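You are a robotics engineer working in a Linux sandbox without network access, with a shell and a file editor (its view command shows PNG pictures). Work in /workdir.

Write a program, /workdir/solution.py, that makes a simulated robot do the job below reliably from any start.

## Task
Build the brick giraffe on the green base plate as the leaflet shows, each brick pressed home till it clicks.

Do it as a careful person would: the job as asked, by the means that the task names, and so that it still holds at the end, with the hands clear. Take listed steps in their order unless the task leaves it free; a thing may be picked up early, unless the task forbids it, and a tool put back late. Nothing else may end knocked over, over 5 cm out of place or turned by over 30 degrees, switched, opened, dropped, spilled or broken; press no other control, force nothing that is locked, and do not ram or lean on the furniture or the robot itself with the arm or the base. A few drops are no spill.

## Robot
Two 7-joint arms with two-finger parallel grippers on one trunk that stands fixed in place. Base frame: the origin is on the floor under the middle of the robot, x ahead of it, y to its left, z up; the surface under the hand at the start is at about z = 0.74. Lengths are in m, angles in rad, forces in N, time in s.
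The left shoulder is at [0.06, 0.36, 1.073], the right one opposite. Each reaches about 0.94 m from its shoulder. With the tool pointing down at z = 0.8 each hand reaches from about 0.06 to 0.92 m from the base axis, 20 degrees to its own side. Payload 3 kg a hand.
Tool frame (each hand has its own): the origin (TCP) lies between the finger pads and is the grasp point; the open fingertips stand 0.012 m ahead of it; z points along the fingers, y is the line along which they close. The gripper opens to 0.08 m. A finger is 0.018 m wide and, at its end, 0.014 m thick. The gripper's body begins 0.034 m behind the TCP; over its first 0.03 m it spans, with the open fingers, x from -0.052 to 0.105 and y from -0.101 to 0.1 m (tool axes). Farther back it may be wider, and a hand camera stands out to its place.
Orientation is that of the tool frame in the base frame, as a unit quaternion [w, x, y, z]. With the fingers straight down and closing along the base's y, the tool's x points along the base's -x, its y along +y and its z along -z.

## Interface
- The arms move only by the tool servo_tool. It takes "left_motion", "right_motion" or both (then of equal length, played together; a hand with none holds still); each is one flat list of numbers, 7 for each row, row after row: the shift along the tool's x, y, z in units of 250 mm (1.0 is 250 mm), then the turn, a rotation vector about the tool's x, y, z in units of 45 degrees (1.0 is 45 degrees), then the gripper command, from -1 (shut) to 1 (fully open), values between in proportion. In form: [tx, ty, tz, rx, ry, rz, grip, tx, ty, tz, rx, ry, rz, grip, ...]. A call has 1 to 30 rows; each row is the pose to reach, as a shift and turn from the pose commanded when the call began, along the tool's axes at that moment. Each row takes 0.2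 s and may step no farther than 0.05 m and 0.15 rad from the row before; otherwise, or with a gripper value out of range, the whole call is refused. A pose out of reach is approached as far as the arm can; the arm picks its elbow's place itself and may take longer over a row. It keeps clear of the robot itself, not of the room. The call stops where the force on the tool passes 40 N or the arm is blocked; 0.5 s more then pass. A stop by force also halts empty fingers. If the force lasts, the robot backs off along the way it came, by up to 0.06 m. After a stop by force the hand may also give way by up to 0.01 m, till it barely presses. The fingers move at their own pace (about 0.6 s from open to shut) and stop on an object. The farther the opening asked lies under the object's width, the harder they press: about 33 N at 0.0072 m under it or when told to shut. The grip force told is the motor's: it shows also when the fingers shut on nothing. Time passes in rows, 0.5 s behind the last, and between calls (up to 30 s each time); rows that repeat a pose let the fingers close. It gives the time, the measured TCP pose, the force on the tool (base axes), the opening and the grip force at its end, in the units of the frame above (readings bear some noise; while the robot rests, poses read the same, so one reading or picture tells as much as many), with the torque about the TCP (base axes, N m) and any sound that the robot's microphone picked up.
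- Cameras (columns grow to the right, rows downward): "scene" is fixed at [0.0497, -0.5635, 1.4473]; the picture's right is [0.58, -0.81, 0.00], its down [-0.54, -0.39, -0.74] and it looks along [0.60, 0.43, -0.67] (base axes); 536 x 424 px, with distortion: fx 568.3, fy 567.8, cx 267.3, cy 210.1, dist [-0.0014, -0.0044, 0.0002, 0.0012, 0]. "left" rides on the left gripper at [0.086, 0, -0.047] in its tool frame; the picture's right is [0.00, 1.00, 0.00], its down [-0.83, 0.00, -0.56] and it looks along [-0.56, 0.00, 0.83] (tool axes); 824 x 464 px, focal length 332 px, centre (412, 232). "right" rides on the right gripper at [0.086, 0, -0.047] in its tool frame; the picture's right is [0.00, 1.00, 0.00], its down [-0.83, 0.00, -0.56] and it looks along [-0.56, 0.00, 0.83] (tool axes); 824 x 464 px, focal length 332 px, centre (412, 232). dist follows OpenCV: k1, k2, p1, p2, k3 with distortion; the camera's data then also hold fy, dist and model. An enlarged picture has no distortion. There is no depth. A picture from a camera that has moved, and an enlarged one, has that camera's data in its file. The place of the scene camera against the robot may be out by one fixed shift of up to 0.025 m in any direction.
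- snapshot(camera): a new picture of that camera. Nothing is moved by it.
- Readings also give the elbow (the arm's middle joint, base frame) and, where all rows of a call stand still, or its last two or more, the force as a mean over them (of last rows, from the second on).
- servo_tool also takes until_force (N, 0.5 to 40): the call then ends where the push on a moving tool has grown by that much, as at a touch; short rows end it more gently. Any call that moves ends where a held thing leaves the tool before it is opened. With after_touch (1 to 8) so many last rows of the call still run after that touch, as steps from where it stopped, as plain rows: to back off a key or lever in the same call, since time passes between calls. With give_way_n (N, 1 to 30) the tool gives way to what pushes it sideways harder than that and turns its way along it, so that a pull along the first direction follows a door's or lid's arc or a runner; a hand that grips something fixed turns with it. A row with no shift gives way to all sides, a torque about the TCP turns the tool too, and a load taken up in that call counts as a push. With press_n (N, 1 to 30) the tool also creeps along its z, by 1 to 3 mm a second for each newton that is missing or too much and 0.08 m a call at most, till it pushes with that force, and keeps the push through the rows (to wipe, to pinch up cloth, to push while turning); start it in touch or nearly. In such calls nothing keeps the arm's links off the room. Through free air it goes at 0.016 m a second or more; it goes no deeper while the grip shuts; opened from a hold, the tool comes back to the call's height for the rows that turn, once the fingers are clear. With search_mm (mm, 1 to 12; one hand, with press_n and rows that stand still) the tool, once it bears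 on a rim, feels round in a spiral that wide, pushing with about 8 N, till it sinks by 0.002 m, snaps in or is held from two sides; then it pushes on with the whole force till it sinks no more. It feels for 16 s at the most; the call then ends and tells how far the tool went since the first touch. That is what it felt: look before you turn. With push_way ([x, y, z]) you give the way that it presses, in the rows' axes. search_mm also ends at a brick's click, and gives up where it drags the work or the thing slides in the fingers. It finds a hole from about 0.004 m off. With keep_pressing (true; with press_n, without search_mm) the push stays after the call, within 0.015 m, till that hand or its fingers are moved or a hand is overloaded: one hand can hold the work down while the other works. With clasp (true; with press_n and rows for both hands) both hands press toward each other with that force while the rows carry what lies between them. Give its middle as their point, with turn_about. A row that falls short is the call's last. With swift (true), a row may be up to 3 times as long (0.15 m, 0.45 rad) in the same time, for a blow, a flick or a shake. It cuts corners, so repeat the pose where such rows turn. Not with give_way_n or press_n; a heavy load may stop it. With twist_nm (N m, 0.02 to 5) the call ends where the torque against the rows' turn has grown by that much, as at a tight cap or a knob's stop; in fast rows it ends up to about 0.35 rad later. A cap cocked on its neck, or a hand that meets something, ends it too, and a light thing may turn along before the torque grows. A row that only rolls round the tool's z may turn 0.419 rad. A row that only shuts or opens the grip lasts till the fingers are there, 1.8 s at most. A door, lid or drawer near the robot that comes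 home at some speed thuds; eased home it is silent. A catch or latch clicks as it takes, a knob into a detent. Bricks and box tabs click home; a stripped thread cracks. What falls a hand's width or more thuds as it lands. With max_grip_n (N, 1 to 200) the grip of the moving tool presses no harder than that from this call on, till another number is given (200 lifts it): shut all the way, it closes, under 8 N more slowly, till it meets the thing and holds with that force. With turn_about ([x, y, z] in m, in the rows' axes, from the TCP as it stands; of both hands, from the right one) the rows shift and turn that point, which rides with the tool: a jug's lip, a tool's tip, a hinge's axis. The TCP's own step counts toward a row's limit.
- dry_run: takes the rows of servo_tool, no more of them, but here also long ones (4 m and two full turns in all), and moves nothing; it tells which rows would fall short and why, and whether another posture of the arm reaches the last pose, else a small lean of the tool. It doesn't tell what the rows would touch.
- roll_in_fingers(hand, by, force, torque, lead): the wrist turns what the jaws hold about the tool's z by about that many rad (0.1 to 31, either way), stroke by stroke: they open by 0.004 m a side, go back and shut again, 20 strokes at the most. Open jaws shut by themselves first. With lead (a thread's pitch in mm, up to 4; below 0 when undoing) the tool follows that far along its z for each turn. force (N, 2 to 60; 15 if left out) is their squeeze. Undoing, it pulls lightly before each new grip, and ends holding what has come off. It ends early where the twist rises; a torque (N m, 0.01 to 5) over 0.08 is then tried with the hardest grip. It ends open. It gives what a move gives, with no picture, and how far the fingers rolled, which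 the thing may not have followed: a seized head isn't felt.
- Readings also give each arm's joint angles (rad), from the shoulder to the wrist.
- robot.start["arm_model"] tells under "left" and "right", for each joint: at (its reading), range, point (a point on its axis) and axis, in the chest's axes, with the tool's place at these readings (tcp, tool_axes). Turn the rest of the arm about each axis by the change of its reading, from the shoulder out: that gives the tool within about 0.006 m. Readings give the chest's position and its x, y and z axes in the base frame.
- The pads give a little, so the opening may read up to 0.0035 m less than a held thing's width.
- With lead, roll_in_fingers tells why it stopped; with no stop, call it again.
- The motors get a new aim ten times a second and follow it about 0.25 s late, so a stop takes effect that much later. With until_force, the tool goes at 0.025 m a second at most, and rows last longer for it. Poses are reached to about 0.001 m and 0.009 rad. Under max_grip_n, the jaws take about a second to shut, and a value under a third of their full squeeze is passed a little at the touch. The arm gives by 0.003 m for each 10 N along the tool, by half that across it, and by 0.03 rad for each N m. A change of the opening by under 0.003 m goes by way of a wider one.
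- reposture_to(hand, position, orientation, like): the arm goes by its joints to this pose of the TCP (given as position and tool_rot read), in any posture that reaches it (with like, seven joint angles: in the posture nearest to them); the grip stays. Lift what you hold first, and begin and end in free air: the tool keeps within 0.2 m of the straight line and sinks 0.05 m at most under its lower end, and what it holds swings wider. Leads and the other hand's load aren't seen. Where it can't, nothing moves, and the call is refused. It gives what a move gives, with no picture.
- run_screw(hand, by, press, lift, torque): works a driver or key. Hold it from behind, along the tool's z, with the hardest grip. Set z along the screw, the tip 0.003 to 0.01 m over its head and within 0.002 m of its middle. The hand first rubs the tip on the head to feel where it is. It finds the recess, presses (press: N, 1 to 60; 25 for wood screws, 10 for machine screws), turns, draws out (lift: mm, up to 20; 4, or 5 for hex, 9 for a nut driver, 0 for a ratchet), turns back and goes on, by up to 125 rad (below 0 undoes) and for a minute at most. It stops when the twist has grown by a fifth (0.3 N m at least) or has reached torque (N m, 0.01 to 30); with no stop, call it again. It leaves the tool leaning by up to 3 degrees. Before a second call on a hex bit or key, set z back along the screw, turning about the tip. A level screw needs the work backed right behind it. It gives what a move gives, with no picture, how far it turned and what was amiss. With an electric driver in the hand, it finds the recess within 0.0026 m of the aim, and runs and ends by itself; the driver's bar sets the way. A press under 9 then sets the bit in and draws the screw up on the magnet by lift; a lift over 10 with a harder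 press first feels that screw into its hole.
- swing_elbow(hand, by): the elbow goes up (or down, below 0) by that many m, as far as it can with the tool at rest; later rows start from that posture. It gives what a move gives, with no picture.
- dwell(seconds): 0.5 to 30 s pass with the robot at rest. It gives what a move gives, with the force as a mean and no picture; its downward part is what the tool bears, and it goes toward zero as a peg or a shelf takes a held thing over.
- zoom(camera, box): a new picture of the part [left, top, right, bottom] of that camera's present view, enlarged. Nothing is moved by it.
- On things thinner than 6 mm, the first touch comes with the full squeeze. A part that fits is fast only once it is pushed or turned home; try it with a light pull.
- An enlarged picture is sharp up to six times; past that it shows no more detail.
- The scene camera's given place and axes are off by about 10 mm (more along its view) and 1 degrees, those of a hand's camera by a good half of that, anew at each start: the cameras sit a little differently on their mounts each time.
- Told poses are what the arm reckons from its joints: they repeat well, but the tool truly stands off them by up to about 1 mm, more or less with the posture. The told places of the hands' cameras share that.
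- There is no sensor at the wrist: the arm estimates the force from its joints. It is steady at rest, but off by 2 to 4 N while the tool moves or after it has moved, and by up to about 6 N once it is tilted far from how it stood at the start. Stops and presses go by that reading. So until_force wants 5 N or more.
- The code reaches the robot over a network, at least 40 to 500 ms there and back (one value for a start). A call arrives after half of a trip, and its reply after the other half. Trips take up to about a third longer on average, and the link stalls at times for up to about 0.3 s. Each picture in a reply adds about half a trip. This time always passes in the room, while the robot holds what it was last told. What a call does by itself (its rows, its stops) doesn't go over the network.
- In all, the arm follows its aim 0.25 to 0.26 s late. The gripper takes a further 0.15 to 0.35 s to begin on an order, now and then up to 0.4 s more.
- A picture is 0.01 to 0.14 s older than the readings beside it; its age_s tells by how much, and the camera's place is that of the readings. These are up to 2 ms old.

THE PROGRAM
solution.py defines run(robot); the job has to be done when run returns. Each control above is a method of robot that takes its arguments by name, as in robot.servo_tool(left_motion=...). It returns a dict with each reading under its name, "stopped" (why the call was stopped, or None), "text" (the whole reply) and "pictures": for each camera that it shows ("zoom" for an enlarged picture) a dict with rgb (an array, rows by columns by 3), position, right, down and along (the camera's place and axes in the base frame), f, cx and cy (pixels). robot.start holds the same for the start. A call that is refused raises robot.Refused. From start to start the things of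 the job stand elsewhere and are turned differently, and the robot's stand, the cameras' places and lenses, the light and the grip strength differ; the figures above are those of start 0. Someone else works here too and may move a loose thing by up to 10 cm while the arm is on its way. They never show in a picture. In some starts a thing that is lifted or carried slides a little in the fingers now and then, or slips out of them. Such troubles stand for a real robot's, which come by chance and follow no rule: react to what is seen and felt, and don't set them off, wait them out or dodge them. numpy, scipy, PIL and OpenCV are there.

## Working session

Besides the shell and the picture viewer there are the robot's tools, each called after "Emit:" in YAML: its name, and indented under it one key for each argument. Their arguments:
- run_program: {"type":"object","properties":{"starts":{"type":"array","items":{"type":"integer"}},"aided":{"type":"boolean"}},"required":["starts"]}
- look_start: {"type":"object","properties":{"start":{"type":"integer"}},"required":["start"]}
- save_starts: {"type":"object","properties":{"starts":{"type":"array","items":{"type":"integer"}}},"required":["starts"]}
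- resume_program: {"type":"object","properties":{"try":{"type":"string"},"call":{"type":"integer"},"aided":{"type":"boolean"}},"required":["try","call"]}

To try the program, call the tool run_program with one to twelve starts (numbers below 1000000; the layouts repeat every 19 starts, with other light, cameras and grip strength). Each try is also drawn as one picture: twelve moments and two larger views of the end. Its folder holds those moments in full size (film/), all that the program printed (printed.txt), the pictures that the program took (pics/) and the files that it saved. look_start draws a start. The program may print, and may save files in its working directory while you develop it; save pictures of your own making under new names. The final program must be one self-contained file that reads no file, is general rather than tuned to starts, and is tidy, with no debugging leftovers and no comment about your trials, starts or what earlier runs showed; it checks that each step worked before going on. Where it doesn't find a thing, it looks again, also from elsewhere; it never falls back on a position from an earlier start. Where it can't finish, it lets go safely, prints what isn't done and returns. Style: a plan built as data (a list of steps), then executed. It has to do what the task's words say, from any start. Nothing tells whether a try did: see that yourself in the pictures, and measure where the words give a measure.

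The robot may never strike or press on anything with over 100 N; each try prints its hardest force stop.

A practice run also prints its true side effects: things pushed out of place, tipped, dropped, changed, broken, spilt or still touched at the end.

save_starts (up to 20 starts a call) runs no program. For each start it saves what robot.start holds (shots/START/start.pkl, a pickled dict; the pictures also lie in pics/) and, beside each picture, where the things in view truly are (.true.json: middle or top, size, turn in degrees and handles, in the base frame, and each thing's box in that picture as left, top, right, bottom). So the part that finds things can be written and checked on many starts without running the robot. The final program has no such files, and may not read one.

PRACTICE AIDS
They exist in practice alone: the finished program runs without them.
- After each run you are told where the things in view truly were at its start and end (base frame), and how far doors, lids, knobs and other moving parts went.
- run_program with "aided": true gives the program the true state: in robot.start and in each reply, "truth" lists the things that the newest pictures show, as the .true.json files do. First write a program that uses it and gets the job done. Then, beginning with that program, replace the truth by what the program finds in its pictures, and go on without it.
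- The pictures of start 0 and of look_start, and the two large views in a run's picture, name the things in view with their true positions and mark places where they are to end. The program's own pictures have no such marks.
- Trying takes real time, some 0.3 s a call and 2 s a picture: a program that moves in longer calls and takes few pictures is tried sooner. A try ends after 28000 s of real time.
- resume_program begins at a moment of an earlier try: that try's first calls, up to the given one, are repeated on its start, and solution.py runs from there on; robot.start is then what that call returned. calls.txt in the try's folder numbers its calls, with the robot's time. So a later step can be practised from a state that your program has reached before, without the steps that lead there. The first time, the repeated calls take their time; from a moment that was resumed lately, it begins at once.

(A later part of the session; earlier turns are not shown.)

```bash
cd /workdir; cat dev/src/a_shapes.py
```

```text
"""Builds the leaflet's brick giraffe on the green base plate.

The hand cameras are calibrated on the plate's studs, every brick is found by fitting its edges to
the pictures, and the plan (a list of steps) is carried out brick by brick: look, grip, measure the
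brick in the hand against the model built so far, press it home, and check that it sits.
"""
import contextlib
import copy
import functools
from collections import Counter, namedtuple
from itertools import islice, product

import cv2
import numpy as np
from scipy.optimize import least_squares
from scipy.spatial import ConvexHull, cKDTree
from scipy.spatial.transform import Rotation

# ---------------------------------------------------------------------------------- the bricks

PITCH = 0.016
LAYER = 0.0192
PLATE_THICKNESS = 0.0066
PLAY = 0.00025
STUD_HEIGHT = 0.0042
STUD_RADIUS = 0.00463
BORE_RADIUS = 0.00286
SLOPE_LIP = 0.0067
HORN_RADIUS, HORN_CHAMFER = 0.0079, 0.0004
WALL = 0.003
TUBE_RADII = (0.0046, 0.0062)

# Studs along x, studs along y, and the form. A slope has its studs at -x and falls toward +x.
KINDS = {
    "2x2": (2, 2, "block"),
    "2x3": (3, 2, "block"),
    "2x6": (6, 2, "block"),
    "2x2 slope": (2, 2, "slope"),
    "2x3 slope": (3, 2, "slope"),
    "horn": (1, 1, "round"),
    "plate": (10, 6, "block"),
}

# ------------------------------------------------------------------------------------ the plan

# The leaflet's step, the brick, and its middle in the columns, rows and layers of the view from
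# above (column 0 at the tail, row 0 at the bottom), with its turn in degrees and the place along
# its length where the fingers take it so as to press amid the studs that it covers.
Step = namedtuple("Step", "number colour kind column row layer turn grip", defaults=(0, 0.0))
PLAN = [
    Step(2, "black", "2x2", 1.5, 2.5, 0),
    Step(2, "black", "2x2", 5.5, 2.5, 0),
    Step(2, "light green", "2x2", 8.5, 0.5, 0),
    Step(3, "yellow", "2x2", 1.5, 2.5, 1),
    Step(3, "yellow", "2x2", 5.5, 2.5, 1),
    Step(4, "yellow", "2x2", 1.5, 2.5, 2),
    Step(4, "yellow", "2x2", 5.5, 2.5, 2),
    Step(5, "yellow", "2x6", 3.5, 2.5, 3),
    Step(6, "yellow", "2x2", 5.5, 2.5, 4),
    Step(6, "brown", "2x2", 3.5, 2.5, 4),
    Step(6, "yellow", "2x2 slope", 1.5, 2.5, 4, 180),
    Step(7, "brown", "2x2", 5.5, 2.5, 5),
    Step(7, "yellow", "2x2 slope", 3.5, 2.5, 5, 180),
    Step(8, "yellow", "2x2", 5.5, 2.5, 6),
    Step(8, "brown", "2x2", 5.5, 2.5, 7),
    Step(9, "yellow", "2x2", 5.5, 2.5, 8),
    Step(9, "yellow", "2x3", 6, 2.5, 9, 0, -0.008),
    Step(10, "yellow", "2x3 slope", 6, 2.5, 10),
    Step(11, "black", "horn", 5, 2, 11),
    Step(11, "black", "horn", 5, 3, 11),
]

# --------------------------------------------------------------------- poses (4 x 4 matrices)


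def frame(rotation=None, position=(0, 0, 0)):
    T = np.eye(4)
    if rotation is not None:
        T[:3, :3] = rotation
    T[:3, 3] = position
    return T


def shift(x=0.0, y=0.0, z=0.0):
    return frame(None, (x, y, z))


def turn(x=0.0, y=0.0, z=0.0):
    return frame(Rotation.from_rotvec((x, y, z)).as_matrix())


def upright(x, y, z, yaw):
    return shift(x, y, z) @ turn(z=yaw)


def inverse(T):
    return frame(T[:3, :3].T, -T[:3, :3].T @ T[:3, 3])


def apply(T, points):
    return np.asarray(points) @ T[:3, :3].T + T[:3, 3]


def rotvec(T):
    return Rotation.from_matrix(T[:3, :3]).as_rotvec()


def heading(T):
    """The turn about the vertical, read from the y axis so that a pitch does not matter."""
    return np.arctan2(-T[0, 1], T[1, 1])


def is_level(T):
    return T[2, 2] > 0.995


def wrap(angle):
    return (angle + np.pi) % (2 * np.pi) - np.pi


def gap(A, B):
    """The level distance between two poses."""
    return np.linalg.norm(A[:2, 3] - B[:2, 3])


def seat(step):
    """The pose of a step's brick (the middle of its foot) in the plate's frame."""
    return upright((step.column - 4.5) * PITCH, (step.row - 2.5) * PITCH,
                   PLATE_THICKNESS + step.layer * LAYER, np.radians(step.turn))


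# -------------------------------------------------------------------------------------- shapes

# Edge samples (points, tangents, the length each stands for), convex solids as sets of planes,
# samples along the axes of round parts (point, radius, length), and the corners of the hull.
Shape = namedtuple("Shape", "points tangents lengths solids rounds corners")


def solid(corners):
    planes = np.unique(np.round(ConvexHull(corners).equations, 6), axis=0)
    return np.resize(planes, (14, 4))


def box_corners(xs, ys, zs):
    return np.array([(x, y, z) for x in xs for y in ys for z in zs], float)


def circle(x, y, z, radius, count, share=1):
    angles = np.arange(count) * 2 * np.pi / count
    out = np.column_stack([np.cos(angles), np.sin(angles), np.zeros(count)])
    return (np.array([x, y, z]) + radius * out, np.cross([0, 0, 1], out),
            np.full(count, share * 2 * np.pi * radius / count))


def segment(a, b):
    a, b = np.array(a, float), np.array(b, float)
    length = np.linalg.norm(b - a)
    count = max(2, round(length / 0.0025))
    along = (np.arange(count)[:, None] + 0.5) / count
    return a + along * (b - a), np.tile((b - a) / length, (count, 1)), np.full(count, length / count)


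def post(x, y, radius, low, high):
    return np.vstack([circle(x, y, z, radius, 12)[0] for z in (low, high)])


def axis_of(x, y, radius, low, high):
    points, _, lengths = segment((x, y, low), (x, y, high))
    return np.column_stack([points, np.full(len(points), radius), lengths])


def half_size(kind):
    columns, rows, form = KINDS[kind]
    if form == "round":
        return np.array([HORN_RADIUS, HORN_RADIUS])
    return np.array([columns, rows]) * PITCH / 2 - PLAY


def underside(kind):
    """The edges of a brick's hollow."""
    columns, _, form = KINDS[kind]
    if form == "round":
        return [circle(0, 0, 0, STUD_RADIUS, 12)]
    mouth = np.array([(-1, -1, 0), (1, -1, 0), (1, 1, 0), (-1, 1, 0)]) * np.r_[half_size(kind) - WALL, 0]
    return ([segment(p, q) for p, q in zip(mouth, np.roll(mouth, 1, 0))]
            + [circle((k - columns / 2) * PITCH, 0, 0, radius, 14) for k in range(1, columns) for radius in TUBE_RADII])


@functools.cache
def shape_of(kind):
    columns, rows, form = KINDS[kind]
    a, b = half_size(kind)
    top, edges = (PLATE_THICKNESS, []) if kind == "plate" else (LAYER, underside(kind))
    chamfer, rounds = HORN_CHAMFER if form == "round" else 0, [np.zeros((0, 5))]
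    if form == "round":
        edges += [circle(0, 0, z, r, 36, share) for z, r, share in
                  ((chamfer, a, 1), (top - chamfer, a, 0.5), (top, a - chamfer, 0.5))]
        bodies = [post(0, 0, a, 0, top - chamfer)]
        rounds.append(axis_of(0, 0, a, 0, top))
    else:
        side = [(-a, 0), (a, 0), (a, top), (-a, top)]
        if form == "slope":
            side[2:3] = [(a, SLOPE_LIP), (PITCH - a, top)]
        edges += [segment((x, -b, z), (x, b, z)) for x, z in side]
        edges += [segment((p[0], y, p[1]), (q[0], y, q[1]))
                  for p, q in zip(side, side[1:] + side[:1]) for y in (-b, b)]
        bodies = [np.array([(x, y, z) for x, z in side for y in (-b, b)])]
    for column in range(1 if form == "slope" else columns):
        for row in range(rows):
            x, y = (column - (columns - 1) / 2) * PITCH, (row - (rows - 1) / 2) * PITCH
            edges += [circle(x, y, top, STUD_RADIUS, 12), circle(x, y, top + STUD_HEIGHT - chamfer, STUD_RADIUS, 12),
                      circle(x, y, top + STUD_HEIGHT, BORE_RADIUS, 10)]
            bodies.append(post(x, y, STUD_RADIUS, top, top + STUD_HEIGHT - chamfer))
            rounds += [axis_of(x, y, STUD_RADIUS, top, top + STUD_HEIGHT)] * (kind != "plate")
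    corners = np.vstack(bodies)
    return Shape(*(np.concatenate(part) for part in zip(*edges)), np.array([solid(c) for c in bodies]),
                 np.vstack(rounds), corners[ConvexHull(corners).vertices])


def centre_of(kind):
    """About where a brick's weight lies."""
    if KINDS[kind][2] == "slope":
        return np.array([-0.15 * half_size(kind)[0], 0, 0.48 * LAYER])
    return np.array([0, 0, 0.57 * LAYER])


def resting(kind, attitude):
    """The pose of a brick so turned that has its centre over the origin and touches the level 0."""
    x, y, _ = apply(attitude, centre_of(kind))
    return shift(-x, -y, -apply(attitude, shape_of(kind).corners)[:, 2].min()) @ attitude


@functools.cache
def fallen_poses(kind):
    """The ways in which a brick can lie other than upright."""
    columns, rows, form = KINDS[kind]
    if form == "slope":
        run = 2 * half_size(kind)[0] - PITCH / 2 - STUD_RADIUS
        incline = np.arctan2(LAYER + STUD_HEIGHT - SLOPE_LIP, run)
        turns = [turn(x=np.pi / 2), turn(x=-np.pi / 2), turn(y=-np.pi / 2), turn(y=np.pi - incline)]
    else:
        turns = [turn(x=np.pi / 2), turn(y=np.pi)] + (columns != rows) * [turn(y=np.pi / 2)]
    return [resting(kind, attitude) for attitude in turns]


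def placed(shape, T):
    return Shape(apply(T, shape.points), shape.tangents @ T[:3, :3].T, shape.lengths, shape.solids @ inverse(T),
                 np.hstack([apply(T, shape.rounds[:, :3]), shape.rounds[:, 3:]]), apply(T, shape.corners))


def joined(shapes):
    return Shape(*(np.concatenate(part) for part in zip(*shapes)))


@functools.cache
def bricks_after(count):
    """The first count bricks of the plan, each on its seat."""
    return joined([placed(shape_of(s.kind), seat(s)) for s in PLAN[:count]])


@functools.cache
def model_after(count):
    """The plate with the first count bricks of the plan on it."""
    return joined([shape_of("plate"), bricks_after(count)]) if count else shape_of("plate")


def part_near(shape, point, radius):
    """The shape with only those of its edges that lie near the point."""
    near = np.linalg.norm(shape.points - point, axis=1) < radius
    return shape._replace(points=shape.points[near], tangents=shape.tangents[near], lengths=shape.lengths[near],
                          rounds=shape.rounds[np.linalg.norm(shape.rounds[:, :3] - point, axis=1) < radius])


def finger_corners(opening):
    """The tip and the shank of both fingers, in the tool's frame."""
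    inner, parts = opening / 2, []
    for side in (-1, 1):
        parts.append(box_corners((-0.0098, 0.0098), side * (inner + np.array([0, 0.0148])), (-0.008, 0.0125)))
        parts.append(np.vstack([
            box_corners((-0.0105, 0.0105), side * (inner + np.array([0, 0.018])), (-0.006,)),
            box_corners((-0.012, 0.012), side * (inner + np.array([0, 0.036])), (-0.04,))]))
    return parts


def unblocked(points, eye, solids):
    """Which of the points no solid hides from the eye; a line of sight that grazes a face counts as hidden."""
    points = points + 0.003 * (eye - points) / np.linalg.norm(eye - points, axis=1, keepdims=True)
    planes = solids.reshape(-1, 4).astype(np.float32)
    height = points.astype(np.float32) @ planes[:, :3].T + (planes[:, 3] - np.float32(3e-4))
    rate = (eye - points).astype(np.float32) @ planes[:, :3].T
    rate[rate == 0] = 1e-9
    crossing = (-height / rate).reshape(len(points), *solids.shape[:2])
    entering = rate.reshape(crossing.shape) < 0
    return ~(np.where(entering, crossing, 0).max(2) < np.where(entering, 1, crossing).min(2)).any(1)
```

```bash
cd /workdir; cat dev/src/b_vision.py
```

```text
# ------------------------------------------------------------------------------------ pictures

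Outline = namedtuple("Outline", "points pixels normals lengths")
Fit = namedtuple("Fit", "pose support seen")


class Picture:
    """A hand camera's picture with the camera's pose and what of the hand stands in its way."""

    def __init__(self, data, tool, mount, opening):
        self.rgb = np.asarray(data["rgb"], np.float32)
        self.focal, self.centre = data["f"], np.array([data["cx"], data["cy"]])
        self.size = np.array(self.rgb.shape[1::-1])
        self.tool, self.camera = tool, tool @ mount
        self.fingers = [apply(tool, c) for c in finger_corners(opening)]
        self.blockers = np.array([solid(c) for c in self.fingers])
        self.smooth = cv2.GaussianBlur(self.rgb, (0, 0), 0.7)
        self.directions, self.heeded = {}, np.ones(self.rgb.shape[:2], np.float32)

    @property
    def eye(self):
        return self.camera[:3, 3]

    def project(self, points):
        local = apply(inverse(self.camera), points)
        return local[..., :2] / np.maximum(local[..., 2:], 0.005) * self.focal + self.centre

    def on_level(self, pixels, z):
        """Where the pixels' rays meet the level z."""
        flat = (np.asarray(pixels, float) - self.centre) / self.focal
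        rays = np.concatenate([flat, np.ones_like(flat[..., :1])], -1) @ self.camera[:3, :3].T
        return self.eye + rays * (z - self.eye[2]) / np.minimum(rays[..., 2:], -0.05)

    def scale(self, point):
        """Pixels to the metre at the point."""
        return self.focal / max((point - self.eye) @ self.camera[:3, 2], 0.02)

    def holds(self, pixels, margin=3):
        return ((pixels >= margin) & (pixels < self.size - margin)).all(-1)

    def silhouette(self, corners):
        mask = np.zeros(self.size[::-1], np.uint8)
        hull = cv2.convexHull(np.round(self.project(corners) * 8).astype(np.int32))
        return cv2.fillConvexPoly(mask, hull, 1, shift=3) > 0

    def free(self):
        """The pixels that the fingers leave free."""
        return ~grown(np.any([self.silhouette(c) for c in self.fingers], 0), round(self.focal / 40))

    def agreement(self, mask, shape, T):
        """How well the shape at pose T and the mask cover each other, in and just round the shape."""
        around = grown(self.silhouette(apply(T, shape.corners)), round(0.005 * self.scale(T[:3, 3]))) & self.free
        v, u = 2 * np.array(np.nonzero(around[::2, ::2]))
        beyond = self.on_level(np.column_stack([u, v]), T[2, 3] - 0.1)
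        covered = ~unblocked(apply(inverse(T), beyond), apply(inverse(T), self.eye), shape.solids)
        return (covered & mask[v, u]).sum() / max((covered | mask[v, u]).sum(), 1)

    def only(self, mask):
        """The picture as if it showed no edges outside the mask."""
        other = copy.copy(self)
        other.directions, other.heeded = {}, mask.astype(np.float32)
        return other

    def edge_directions(self, shrink):
        """For each pixel the doubled angle of its edge, as a vector no longer than 1."""
        if shrink not in self.directions:
            image = cv2.resize(self.smooth, None, fx=1 / shrink, fy=1 / shrink, interpolation=cv2.INTER_AREA)
            gx, gy = (cv2.Sobel(image, -1, dx, 1 - dx) / 8 for dx in (1, 0))
            xx, yy, xy = (gx * gx).sum(2), (gy * gy).sum(2), (gx * gy).sum(2)
            floor = 4 * np.percentile(xx + yy, 40) + 4
            heeded = cv2.resize(self.heeded, xx.shape[::-1], interpolation=cv2.INTER_AREA)
            self.directions[shrink] = np.dstack([xx - yy, 2 * xy]) * (heeded / (xx + yy + floor))[..., None]
        return self.directions[shrink]

    def outline(self, shape, T, blockers=()):
        """The edges of the shape at pose T that this picture should show."""
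        eye = apply(inverse(T), self.eye)
        axes, radii, spans = shape.rounds[:, :3], shape.rounds[:, 3:4], shape.rounds[:, 4]
        across = np.cross(eye - axes, [0, 0, 1])
        across *= radii / (np.linalg.norm(across, axis=1, keepdims=True) + 1e-9)
        flanks = [(axes + side * across, np.tile([0, 0, 1], (len(axes), 1)), spans) for side in (-1, 1)]
        points, tangents, lengths = (np.concatenate(part) for part in zip(shape[:3], *flanks))
        keep = self.holds(self.project(apply(T, points)))
        solids = np.concatenate([shape.solids] + [b @ T for b in (self.blockers, *blockers)])
        keep[keep] = unblocked(points[keep], eye, solids)
        world = apply(T, points[keep])
        pixels = self.project(world)
        along = self.project(world + 1e-4 * tangents[keep] @ T[:3, :3].T) - pixels
        span = np.linalg.norm(along, axis=1) + 1e-9
        seen = lengths[keep] * np.minimum(span / 1e-4 / self.scale(T[:3, 3] + shape.points.mean(0) @ T[:3, :3].T), 1)
        return Outline(world, pixels, along[:, ::-1] * [1, -1] / span[:, None], seen)

    def nearest_edges(self, outline, reach):
        """How far along its normal each sample finds an edge, in pixels, and that edge's contrast."""
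        steps = np.arange(-np.ceil(reach) - 1, np.ceil(reach) + 1.25, 0.5)
        profile = 0
        for aside in (-1.2, 0, 1.2):
            start = outline.pixels + aside * outline.normals[:, ::-1] * [1, -1]
            grid = (start[:, None] + steps[:, None] * outline.normals[:, None]).astype(np.float32)
            profile = profile + cv2.remap(self.smooth, grid, None, cv2.INTER_CUBIC, None, cv2.BORDER_REPLICATE) / 3
        slope, steps = np.linalg.norm(profile[:, 2:] - profile[:, :-2], axis=2), steps[2:-2]
        before, here, after = slope[:, :-2], slope[:, 1:-1], slope[:, 2:]
        merit = np.where((here > before) & (here >= after), here * np.exp(-1.4 * (steps / reach) ** 2), 0)
        best = np.arange(len(merit)), merit.argmax(1)
        bend = np.minimum(before[best] - 2 * here[best] + after[best], -1e-6)
        offset = steps[best[1]] + np.clip(0.25 * (before[best] - after[best]) / bend, -0.25, 0.25)
        return offset, np.where(merit[best] > 0, here[best], 0)

    def support(self, outline):
        """How well the picture bears the outline out: about 0 by chance, toward 1 at best."""
        if len(outline.pixels) < 10:
            return 0.0
        shrink = self.shrink_for(outline.points.mean(0), 4000)
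        grid = ((outline.pixels[:, None] + 0.5) / shrink - 0.5).astype(np.float32)
        found = cv2.remap(self.edge_directions(shrink), grid, None, cv2.INTER_LINEAR)[:, 0]
        return float(np.average((found * doubled(outline.normals)).sum(1), weights=outline.lengths + 1e-9))

    def shrink_for(self, point, scale):
        return max(1, round(self.scale(point) / scale))


def grown(mask, radius):
    disc = cv2.getStructuringElement(cv2.MORPH_ELLIPSE, (2 * radius + 1, 2 * radius + 1))
    return cv2.dilate(mask.astype(np.uint8), disc) > 0


def doubled(normals):
    return np.column_stack([normals[:, 0] ** 2 - normals[:, 1] ** 2, 2 * normals[:, 0] * normals[:, 1]])


# ---------------------------------------------------------------- fitting shapes to pictures

# How far a fit may plausibly stray from its first guess: turns about x, y, z, shifts along them.
STANDING = np.array([1e-5, 1e-5, 0.2, 0.02, 0.02, 0.003])
LYING = np.array([0.005, 0.005, 0.2, 0.02, 0.02, 0.01])
ANYHOW = np.array([0.1, 0.1, 0.1, 0.01, 0.01, 0.01])
CONVINCING = 0.7


def match(picture, shape, T, radius, blockers=()):
    """Slides the outline over the picture; gives its best merit and the level shift that it takes."""
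    outline = picture.outline(shape, T, blockers)
    if len(outline.pixels) < 10:
        return -np.inf, T
    middle = outline.points.mean(0)
    shrink = picture.shrink_for(middle, 1500)
    reach = int(np.ceil(radius * picture.scale(middle) / shrink))
    key = shrink, reach
    if key not in picture.directions:
        soft = cv2.GaussianBlur(picture.edge_directions(shrink), (0, 0), 0.6)
        picture.directions[key] = np.pad(soft, ((reach, reach + 2), (reach, reach + 2), (0, 0)))
    side = 2 * reach + 1
    windows = np.lib.stride_tricks.sliding_window_view(picture.directions[key], (side, side), (0, 1))
    u, v = np.round((outline.pixels + 0.5) / shrink - 0.5).astype(int).T
    weights = (doubled(outline.normals) * outline.lengths[:, None]).astype(np.float32)
    merit = sum(np.tensordot(weights[k:k + 200], windows[v[k:k + 200], u[k:k + 200]], 2)
                for k in range(0, len(u), 200))
    row, column = np.unravel_index(merit.argmax(), merit.shape)
    pixel = picture.project(middle) + shrink * (np.array([column, row]) - reach)
    return merit.max() - 0.2 * outline.lengths.sum(), shift(*picture.on_level(pixel, middle[2]) - middle) @ T


def refine(picture, shape, start, freedom, blockers=(), reaches=(1.5, 1.2, 0.8, 0.5, 0.4, 0.4)):
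    """Moves the shape till its edges lie on the picture's; reaches are in mm."""
    T, stiffness = start, np.diag(freedom ** -2.0)
    if shape is shape_of("horn"):
        stiffness[:3, :3] += 1e8 * np.outer(T[:3, 2], T[:3, 2])
    for reach in reaches:
        outline = picture.outline(shape, T, blockers)
        if len(outline.pixels) < 10:
            return Fit(T, 0.0, 0.0)
        pixels = max(reach * 1e-3 * picture.scale(outline.points.mean(0)), 1.3)
        offset, contrast = picture.nearest_edges(outline, pixels)
        local = apply(inverse(picture.camera), outline.points)
        pull = np.column_stack([outline.normals, -(outline.normals * local[:, :2]).sum(1) / local[:, 2]])
        pull = pull * picture.focal / local[:, 2:] @ picture.camera[:3, :3].T
        jacobian = np.hstack([np.cross(outline.points - T[:3, 3], pull), pull])
        trust = contrast ** 2 / (contrast ** 2 + 8.0 ** 2) * np.minimum(outline.lengths / 0.0015, 1)
        strayed = np.concatenate([rotvec(T @ inverse(start)), T[:3, 3] - start[:3, 3]])
        change, spread = np.zeros(6), max(0.3 * pixels, 0.35)
        for _ in range(5):
            weights = trust / (spread ** 2 + (offset - jacobian @ change) ** 2)
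            change = np.linalg.solve(jacobian.T * weights @ jacobian + stiffness,
                                     jacobian.T * weights @ offset - stiffness @ strayed)
        T = frame((turn(*change[:3]) @ T)[:3, :3], T[:3, 3] + change[3:])
    outline = picture.outline(shape, T, blockers)
    return Fit(T, picture.support(outline), outline.lengths.sum())


def merit_of(fit):
    return (fit.support - 0.3) * fit.seen


def locate(picture, shape, guesses, radius, freedom=STANDING, blockers=(), tries=2):
    """The best fit of the shape within the radius round any of the guessed poses."""
    matches = sorted((match(picture, shape, T, radius, blockers) for T in guesses), key=lambda m: -m[0])
    fits = [refine(picture, shape, match(picture, shape, T, 0.003, blockers)[1], freedom, blockers)
            for _, T in matches[:tries]]
    return max(fits, key=merit_of)


def on_right_studs(picture, model, fit, freedom, blockers=()):
    """The fit, or one some studs aside if that does better: rows of studs all look alike."""
    for _ in range(8):
        poses = [fit.pose @ shift(x * PITCH, y * PITCH) for x, y in ((1, 0), (-1, 0), (0, 1), (0, -1))]
        pose = max(poses, key=lambda T: picture.support(picture.outline(model, T, blockers)))
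        other = refine(picture, model, pose, freedom, blockers)
        if other.support <= fit.support:
            break
        fit = other
    return fit


def with_lean(picture, kind, fit, blockers=()):
    """The fit of a brick, or a clearly better one in which it leans, as on an edge."""
    if fit.support > CONVINCING:
        return fit
    centre = shift(*apply(fit.pose, centre_of(kind)))
    guesses = [centre @ turn(lean * np.cos(a), lean * np.sin(a)) @ inverse(centre) @ fit.pose
               for lean, count in ((0, 1), (0.17, 6), (0.35, 12)) for a in np.arange(count) * 2 * np.pi / count]
    leaning = locate(picture, shape_of(kind), guesses, 0.008, ANYHOW, blockers, tries=4)
    return leaning if leaning.support > fit.support + 0.08 else fit


def turned(T, angles):
    return [frame((turn(z=a) @ T)[:3, :3], T[:3, 3]) for a in angles]


# ------------------------------------------------------------------------------------- colours

# The range of hue (degrees), saturation and brightness, with the tray's grey taken as white.
COLOURS = {
    "yellow": ((28, 52), (0.64, 1), (0.25, 9)),
    "light green": ((62, 100), (0.42, 1), (0.2, 9)),
    "green": ((115, 160), (0.3, 1), (0.08, 9)),
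    "brown": ((5, 29), (0.26, 0.75), (0.08, 0.6)),
    "black": ((0, 360), (0, 0.25), (0, 0.34)),
    "grey": ((0, 360), (0, 0.14), (0.45, 9)),
    "wood": ((25, 55), (0.2, 0.6), (0.35, 9)),
}


def grey_of(picture):
    """The colour of the bright, least coloured part of the picture."""
    pixels = picture.smooth[picture.free][::7]
    pixels = pixels[pixels.max(1) > np.median(pixels.max(1))]
    saturation = 1 - pixels.min(1) / pixels.max(1)
    return np.median(pixels[saturation <= np.percentile(saturation, 20)], 0)


def colour_masks(picture, tint):
    balanced = picture.smooth / np.float32(tint)
    hsv = cv2.cvtColor(balanced / np.percentile(balanced[picture.free][::7].max(1), 70), cv2.COLOR_RGB2HSV)
    return {name: (cv2.inRange(hsv, *np.transpose(np.float32(ranges))) > 0) & picture.free
            for name, ranges in COLOURS.items()}


def blobs(mask):
    """The pixels of each patch of the mask, largest first."""
    count, labels, stats, _ = cv2.connectedComponentsWithStats(mask.astype(np.uint8))
    return [np.argwhere(labels == k)[:, ::-1] for k in 1 + np.argsort(-stats[1:, 4]) if stats[k, 4] > 30]


def tidy(mask):
    mask = cv2.morphologyEx(mask.astype(np.uint8), cv2.MORPH_OPEN, np.ones((3, 3)))
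    return cv2.morphologyEx(mask, cv2.MORPH_CLOSE, np.ones((5, 5))) > 0
```

```bash
cd /workdir; cat dev/src/c_find.py dev/src/d_hand.py
```

```text
# ------------------------------------------------------------------------------ finding things

TABLE = 0.74
WORKSPACE = np.array([[0.15, -0.8], [1.05, 0.8]])


class Brick:
    """A loose brick; its kind is None where a patch of its colour fits no brick. It is checked once
    it has been looked at closely, and laid_at tells during which step a hand last laid it down."""

    def __init__(self, colour, kind, pose, merit=0.0):
        self.colour, self.kind, self.pose, self.merit = colour, kind, pose, merit
        self.checked, self.laid_at = False, None

    @property
    def stands(self):
        return self.pose[2, 2] > 0.88

    @property
    def centre(self):
        return apply(self.pose, centre_of(self.kind or "2x2"))

    @property
    def corners(self):
        return apply(self.pose, shape_of(self.kind).corners)

    @contextlib.contextmanager
    def supposed_at(self, pose):
        true, self.pose = self.pose, pose
        yield
        self.pose = true


def symmetry(kind):
    """The least turn about its studs' axis that brings the brick into itself."""
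    columns, rows, form = KINDS[kind]
    return 2 * np.pi if form == "slope" else np.pi / 2 if columns == rows else np.pi


def all_turns(kind, rest):
    """The turns about the vertical that it takes to try a brick that rests so."""
    if abs(rest[2, 2]) < 0.99:
        return np.arange(0, 2 * np.pi, 0.0022 / np.linalg.norm(np.r_[half_size(kind), 0.008]))
    return [0.0] if kind == "horn" else np.arange(0, symmetry(kind), 0.0022 / np.linalg.norm(half_size(kind)))


def fills(picture, mask, pixels, kind, pose):
    """Whether the whole brick lies in the picture, has the mask's colour and is not dwarfed by the patch."""
    corners = apply(pose, shape_of(kind).corners)
    inside = picture.silhouette(corners) & picture.free
    return (picture.holds(picture.project(corners), 0).all() and inside.any() and mask[inside].mean() > 0.4
            and (kind != "horn" or inside.sum() > 0.4 * len(pixels)))


def patch_fits(picture, pixels, kind, rests, floors, blockers):
    """The best fit of a brick to a patch for each way to rest on each floor."""
    shape = shape_of(kind)
    for floor, rest in product(floors, rests):
        patch = picture.on_level(pixels, floor + apply(rest, centre_of(kind))[2])
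        extent = max(cv2.minAreaRect(patch[:, :2].astype(np.float32))[1])
        length = np.ptp(apply(rest, shape.corners)[:, :2], axis=0).max()
        if length < 1.3 * extent:
            guesses = [upright(*patch.mean(0)[:2], floor, a) @ rest for a in all_turns(kind, rest)]
            radius = np.clip((extent - length) / 2, 0.008 * min(len(floors), 2), 0.04)
            yield kind, locate(picture, shape, guesses, radius, STANDING, blockers)


def identify(picture, mask, colour, pixels, floors, blockers, closely):
    """The brick that best explains a patch, or None; a close look also allows for fallen ones."""
    def weighed(kind, fit):
        """The fit, with its support raised or lowered by how well the colour agrees."""
        bonus = picture.agreement(mask, shape_of(kind), fit.pose) - 0.65 if closely else 0
        return fit._replace(support=fit.support + bonus)

    def plausible(fits):
        return sorted((f for f in fits if fills(picture, mask, pixels, f[0], f[1].pose)),
                      key=lambda f: -merit_of(weighed(*f)))

    def in_doubt(fits):
        return closely and not (fits and fits[0][1].support > CONVINCING)

    def in_full_view(fits):
        return [(kind, refine(picture, shape_of(kind), fit.pose, STANDING, blockers)) for kind, fit in fits]

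    kinds, patch = {step.kind for step in PLAN if step.colour == colour}, picture.only(grown(mask, 2))
    fits = plausible(f for kind in kinds for f in patch_fits(picture, pixels, kind, [np.eye(4)], floors, blockers))
    if in_doubt(fits):
        fits = plausible(fits + in_full_view(
            f for kind in kinds for f in patch_fits(patch, pixels, kind, fallen_poses(kind), floors, blockers)))
    if in_doubt(fits):
        fits = plausible(fits + in_full_view((kind, with_lean(patch, kind, fit, blockers)) for kind, fit in fits[:4]))
    return next((Brick(colour, kind, fit.pose, merit_of(fit)) for kind, fit in fits
                 if weighed(kind, fit).support > 0.45), None)


def look_alikes(kind, pose):
    """The kinds and poses for which a brick of that kind and pose is easily mistaken."""
    if kind == "horn":
        return [(kind, pose @ shift(z=LAYER + STUD_HEIGHT) @ turn(y=np.pi))]
    family = [other for other in KINDS if KINDS[other][:2] == KINDS[kind][:2] and pose[2, 2] > 0.88]
    step = np.pi / 2 if "2x2" in kind else np.pi
    return [(other, T) for other in family for T in turned(pose, np.arange(0, symmetry(other) - 0.1, step))]


def find_bricks(picture, masks, floors_at, model, focus):
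    """All bricks, and other patches of their colours, that the picture shows from steeply above.
    floors_at gives the heights on which a brick at a pixel may rest, model the shape of each brick
    that is built in, and focus the point to look at closely, if any."""
    hidden = np.any([picture.silhouette(shape.corners) for shape in model] + [np.zeros_like(picture.free)], 0)
    hidden = grown(hidden, 1 + round(0.003 * picture.scale(model[-1].corners[0]))) if model else hidden
    blockers, found = [shape.solids[:1] for shape in model], []
    for colour in {step.colour for step in PLAN}:
        waiting = blobs(tidy(masks[colour] & ~hidden))
        while waiting:
            pixels = waiting.pop()
            floors = floors_at(picture, pixels.mean(0))
            middle = picture.on_level(pixels.mean(0), floors[0] + LAYER / 2)
            offset = middle - picture.eye
            area = len(pixels) / picture.scale(middle) ** 2
            least = 0.00007 if colour == "black" else 0.0004
            if (not least < area < 0.009 or np.linalg.norm(offset[:2]) > -1.1 * offset[2]
                    or (middle[:2] < WORKSPACE[0]).any() or (middle[:2] > WORKSPACE[1]).any()):
                continue
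            closely = focus is not None and (np.linalg.norm(pixels - picture.project(focus), axis=1).min()
                                             < 0.035 * picture.scale(focus))
            brick = identify(picture, masks[colour], colour, pixels, floors, blockers, closely)
            if brick is None:
                if picture.holds(pixels, 2).all():
                    spot = picture.on_level(pixels.mean(0), floors[-1] + LAYER / 2)
                    found.append(Brick(colour, None, shift(*spot[:2], floors[-1])))
                continue
            found.append(brick)
            rest = np.zeros_like(hidden)
            rest[pixels[:, 1], pixels[:, 0]] = True
            rest &= ~grown(picture.silhouette(brick.corners), 2)
            if rest.sum() < 0.9 * len(pixels):
                waiting += blobs(tidy(rest))
    return found


def find_plate(picture, masks, floor, model):
    """The fit of the plate, with what is built on it, to the picture's green, or None."""
    fits = []
    for pixels in blobs(grown(tidy(masks["green"]), 2))[:3]:
        patch = picture.on_level(pixels, floor + PLATE_THICKNESS)[:, :2]
        middle, sides, angle = cv2.minAreaRect(patch.astype(np.float32))
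        if 0.13 < max(sides) < 0.22 and 0.07 < min(sides) < 0.14:
            guess = upright(*middle, floor, np.radians(angle + 90 * (sides[0] < sides[1])))
            angles = [a + half for a in np.radians(np.arange(-4.5, 5, 1.5)) for half in (0, np.pi)]
            fit = locate(picture, model, turned(guess, angles), 0.012, LYING)
            fits.append(on_right_studs(picture, model, fit, LYING))
    fits = [fit for fit in fits if fit.support > 0.4]
    return max(fits, key=merit_of) if fits else None


def find_tray(pictures, masks, plate):
    """The pose of the middle of the tray's floor and its half sides, or None."""
    floor, border = plate[2, 3], []
    for picture, mask in zip(pictures, masks):
        patches = [(picture.on_level(p[::5], floor), p) for p in blobs(tidy(mask["grey"]))[:6]]
        near = [(np.linalg.norm(points - plate[:3, 3], axis=1) < 0.14).sum() for points, _ in patches]
        if not near or max(near) < 100:
            continue
        pixels = patches[np.argmax(near)][1]
        inside = np.zeros_like(mask["grey"])
        inside[pixels[:, 1], pixels[:, 0]] = True
        edge = inside & grown(~inside, 1) & grown(tidy(mask["wood"]) & ~grown(mask["yellow"], 4), 4)
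        points = picture.on_level(np.argwhere(edge)[:, ::-1], floor)
        border.append(points[np.linalg.norm(points - picture.eye, axis=1) < 0.65, :2])
    if sum(map(len, border)) < 300:
        return None
    border = np.vstack(border)

    def best_sides(yaw):
        local = border @ turn(z=yaw)[:2, :2]
        sides, votes = [], 0
        for values, middle in zip(local.T, plate[:2, 3] @ turn(z=yaw)[:2, :2]):
            for sign in (-1, 1):
                counts, bins = np.histogram(sign * (values - middle), np.arange(0.04, 0.8, 0.002))
                counts = np.convolve(counts, [1, 2, 1], "same")
                sides.append(middle + sign * (bins[counts.argmax()] + 0.001))
                votes += counts.max()
        return votes, yaw, np.reshape(sides, (2, 2))

    _, yaw, sides = max((best_sides(a) for a in np.radians(np.arange(-40, 40, 0.25))), key=lambda found: found[0])
    return turn(z=yaw) @ shift(*sides.mean(1), floor), np.diff(sides)[:, 0] / 2


def find_leaflet(pictures, masks, tray, half):
    """The pose of the middle of the leaflet's foot behind the tray and its half width, or None."""
    xs, ys = half[0] + np.arange(0.012, 0.2, 0.002), np.arange(-half[1] - 0.2, half[1] + 0.2, 0.004)
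    grid = apply(tray, box_corners(xs, ys, (0,))).reshape(len(xs), len(ys), 3)
    foot = []
    for picture, mask in zip(pictures, masks):
        pixels = picture.project(grid).astype(np.float32)
        paper = cv2.remap(tidy(mask["grey"]).astype(np.uint8), pixels, None, cv2.INTER_NEAREST) > 0
        foot += [grid[paper[:, k].argmax(), k, :2] for k in range(len(ys)) if paper[1:, k].any() and not paper[0, k]]
    if len(foot) < 40:
        return None
    foot, lines = np.array(foot), []
    for yaw in heading(tray) + np.radians(np.arange(-30, 30, 0.5)):
        depth, along = (foot @ turn(z=yaw)[:2, :2]).T
        counts, bins = np.histogram(depth, np.arange(depth.min(), depth.max() + 0.012, 0.004))
        middle = bins[np.convolve(counts, [1, 1, 1], "same").argmax()] + 0.002
        on_line = abs(depth - middle) < 0.006
        lines.append((on_line.sum(), yaw, np.median(depth[on_line]), np.percentile(along[on_line], [1, 99])))
    _, yaw, depth, ends = max(lines, key=lambda line: line[0])
    if ends[1] - ends[0] < 0.25:
        return None
    return turn(z=yaw) @ shift(depth, ends.mean(), tray[2, 3]), (ends[1] - ends[0]) / 2 + 0.01


# ----------------------------------------------------------------------------------- the hands

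DOWN = frame(np.diag([-1.0, 1.0, -1.0]))
WIDE_OPEN = 0.08
WRIST_BACK, WRIST_ASIDE = 0.207, 0.088
LONGEST_STRETCH, NEAREST_WRIST, REACH_RESERVE = 0.71, 0.217, 0.004
WRIST_MIDDLE, WRIST_RANGE = 1.05, 2.55
# How far the arm gives, in m for each N that it presses down: upward, and away from the shoulder.
GIVE_UPWARD, GIVE_OUTWARD = 0.0003, 0.00007


class Trouble(Exception):
    """A step went wrong in a way that a fresh look and another try may mend."""


class Hand:
    """One arm with its gripper and camera; poses are those of the tool in the base frame."""

    def __init__(self, robot, side, readings):
        self.robot, self.side, self.readings = robot, side, readings
        self.sign = 1 if side == "left" else -1
        self.shoulder = np.array(robot.start["arm_model"][side]["point"][0]) + readings["chest position"]
        told = robot.start["pictures"][side]
        axes = Rotation.from_matrix(np.column_stack([told["right"], told["down"], told["along"]]))
        self.mount = inverse(self.tool) @ frame(axes.as_matrix(), told["position"])
        self.size = np.array(told["rgb"].shape[1::-1])
        self.lens = {name: told[name] for name in ("f", "cx", "cy")}
        self.asked_opening = WIDE_OPEN
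        self.tint = np.ones(3)

    def call(self, control, **arguments):
        """Calls one of the robot's controls, keeps its readings and counts the joints heard to close."""
        try:
            reply = control(**arguments)
        except self.robot.Refused as refusal:
            raise Trouble(f"a call was refused: {refusal}") from None
        heard = str(reply.get("heard") or "")
        self.readings.update(reply, clicks=self.readings["clicks"] + heard.count("click") - heard.count("pop"))
        return reply

    def read(self, name):
        return self.readings[f"{self.side}_{name}"]

    @property
    def tool(self):
        w, x, y, z = self.read("tool_rot")
        return frame(Rotation.from_quat([x, y, z, w]).as_matrix(), self.read("position"))

    @property
    def opening(self):
        return self.read("opening")

    def play(self, poses, **options):
        """Plays the poses as rows of one call."""
        back, rows = inverse(self.tool), []
        for T in poses:
            step = back @ T
            rows += [*step[:3, 3] / 0.25, *rotvec(step) / (np.pi / 4), 2 * self.asked_opening / WIDE_OPEN - 1]
        return self.call(self.robot.servo_tool, **{f"{self.side}_motion": [float(v) for v in rows]}, **options)

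    def twist_between(self, A, B):
        """The turn about the vertical from A to B that keeps the last joint in its range."""
        return self.wrist_angle(B) - self.wrist_angle(A) + self.bearing(B) - self.bearing(A)

    def bearing(self, T):
        return np.arctan2(*(T[:2, 3] - self.shoulder[:2])[::-1])

    def wrist_angle(self, T):
        """The tool's heading against the arm's, from the middle of the wrist's range."""
        return wrap(heading(T) - self.bearing(T) + self.sign * WRIST_MIDDLE)

    def wrist(self, T):
        """Where the forearm ends when the tool is at T."""
        above = apply(T, (0, 0, -WRIST_BACK))
        back = self.shoulder - above
        back -= (back @ T[:3, 2]) * T[:3, 2]
        return above + WRIST_ASIDE * back / np.linalg.norm(back)

    def stretch(self, T):
        return np.linalg.norm(self.wrist(T) - self.shoulder)

    def out_of_reach(self, T, reserve=0.0):
        """How much too far from the shoulder the pose lies; below 0 where it is too near."""
        arm = self.wrist(T) - self.shoulder
        return (max(np.linalg.norm(arm) - LONGEST_STRETCH + reserve, 0)
                - max(NEAREST_WRIST + reserve - np.linalg.norm(arm[:2]), 0))

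    def reaches(self, T):
        outward = T[:3, 2] @ turn(z=self.bearing(T))[:3, 0]
        return abs(self.wrist_angle(T)) < WRIST_RANGE and outward < 0.7 and not self.out_of_reach(T, REACH_RESERVE)

    def within_reach(self, T):
        """The pose, shifted toward the shoulder or away from it as far as it takes to reach it."""
        for _ in range(4):
            if excess := self.out_of_reach(T):
                T = shift(*-excess * turn(z=self.bearing(T))[:3, 0]) @ T
        return T

    def viewpoint(self, point, yaw, tilt, distance):
        """The pose from which the camera looks at the point; a tilt makes it look more steeply."""
        return upright(*point, yaw) @ turn(y=tilt) @ DOWN @ shift(*-apply(self.mount, (0, 0, distance)))

    def path(self, start, goal, pace=0.04):
        """Evenly spaced poses from start (left out) to goal, on a line that bends to stay in reach."""
        twist = self.twist_between(start, goal)
        lean = rotvec(inverse(turn(z=twist) @ start) @ goal)
        way = goal[:3, 3] - start[:3, 3]
        least = 1 + int(max(np.linalg.norm(way) / pace, (abs(twist) + np.linalg.norm(lean)) / 0.14))
        for count in range(least, 2 * least + 2):
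            poses = [frame((turn(z=s * twist) @ start @ turn(*s * lean))[:3, :3], start[:3, 3] + s * way)
                     for s in np.arange(1, count + 1) / count]
            poses = [self.within_reach(T) for T in poses]
            if np.linalg.norm(np.diff([T[:3, 3] for T in (start, *poses)], axis=0), axis=1).max() < 0.046:
                break
        return poses

    def move(self, *goals, pace=0.04, **options):
        """Goes through the goals, with a short rest at each."""
        poses = [self.tool]
        for goal in goals:
            poses += self.path(poses[-1], goal, pace) + [goal]
        for k in range(1, len(poses), 30):
            reply = self.play(poses[k:k + 30], **options)
            if reply["stopped"]:
                break
        return reply

    def descend(self, way, goal):
        """Goes by the way to just over the goal, and from there straight down till it touches. The joints
        stand on small steps about their aim, so only a share of what the tool is off is made good."""
        off = np.zeros(2)
        for count, height in enumerate((0.009, 0.0075), 2):
            above = shift(*off, height) @ goal
            if self.move(*way, above, pace=0.011, until_force=9)["stopped"]:
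                return
            way, off = [], (self.tool - goal)[:2, 3] * (1 - 1 / count)
        self.play([shift(*off, z) @ goal for z in np.arange(0.006, -0.002, -0.0015)], until_force=6)

    def raise_elbow(self):
        """Brings the elbow back over the arm's line, from which it wanders as the wrist turns."""
        aside = (self.read("elbow") - self.shoulder) @ turn(z=self.bearing(self.tool))[:3, 1]
        if abs(aside) > 0.075:
            with contextlib.suppress(Trouble):
                self.call(self.robot.swing_elbow, hand=self.side, by=0.3)

    def press(self, force, travel=0.0):
        """Presses down with the force; the push leans toward the shoulder, so that the arm's give
        does not shove the work aside."""
        lean = GIVE_OUTWARD * force / (GIVE_UPWARD * force + travel)
        way = apply(turn(z=self.bearing(self.tool)), (-lean, 0, -1)) @ self.tool[:3, :3]
        self.play([self.tool] * 8, press_n=force, push_way=[float(v) for v in way / np.linalg.norm(way)])

    def set_fingers(self, opening):
        self.asked_opening = min(opening, WIDE_OPEN)
        self.play([self.tool])

    def let_go(self, opening):
        """Opens the fingers and then draws them up."""
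        self.asked_opening = min(opening, WIDE_OPEN)
        self.play([self.tool] + self.path(self.tool, shift(z=0.045) @ self.tool, pace=0.02))

    def look(self, points=None):
        """A new picture: of the whole view, or enlarged round the points."""
        if points is None:
            data = self.call(self.robot.snapshot, camera=self.side)["pictures"][self.side]
        else:
            local = apply(inverse(self.tool @ self.mount), points)
            pixels = local[:, :2] / np.maximum(local[:, 2:], 0.01) * self.lens["f"] + [self.lens["cx"], self.lens["cy"]]
            low, high = np.clip([pixels.min(0), pixels.max(0)], 0, self.size)
            size = np.floor(self.size * np.clip(((high - low) / self.size).max(), 0.2, 0.95))
            corner = np.round(np.clip((low + high - size) / 2, 0, self.size - size))
            box = [int(v) for v in (*corner, *(corner + size))]
            data = self.call(self.robot.zoom, camera=self.side, box=box)["pictures"]["zoom"]
        return Picture(data, self.tool, self.mount, self.opening)


def solve_mount(mount, sightings, floor):
    """The camera's mount and the plate's pose that best agree with (tool pose, plate in camera) pairs."""
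    def unpack(x):
        return mount @ shift(*x[:3]) @ turn(*x[3:6]), upright(*x[6:])

    def errors(x):
        camera, plate = unpack(x)
        misfits = [inverse(plate) @ tool @ camera @ seen for tool, seen in sightings]
        return np.concatenate([np.r_[m[:3, 3] / 0.0003, rotvec(m) / 0.002] for m in misfits]
                              + [x[:3] / 0.006, x[3:6] / 0.01, (x[8:9] - floor) / 0.0007])

    first = sightings[0][0] @ mount @ sightings[0][1]
    result = least_squares(errors, np.r_[np.zeros(6), first[:3, 3], heading(first)], loss="soft_l1", x_scale=0.01)
    return *unpack(result.x), np.sqrt(np.mean(result.fun[:-7] ** 2))
```

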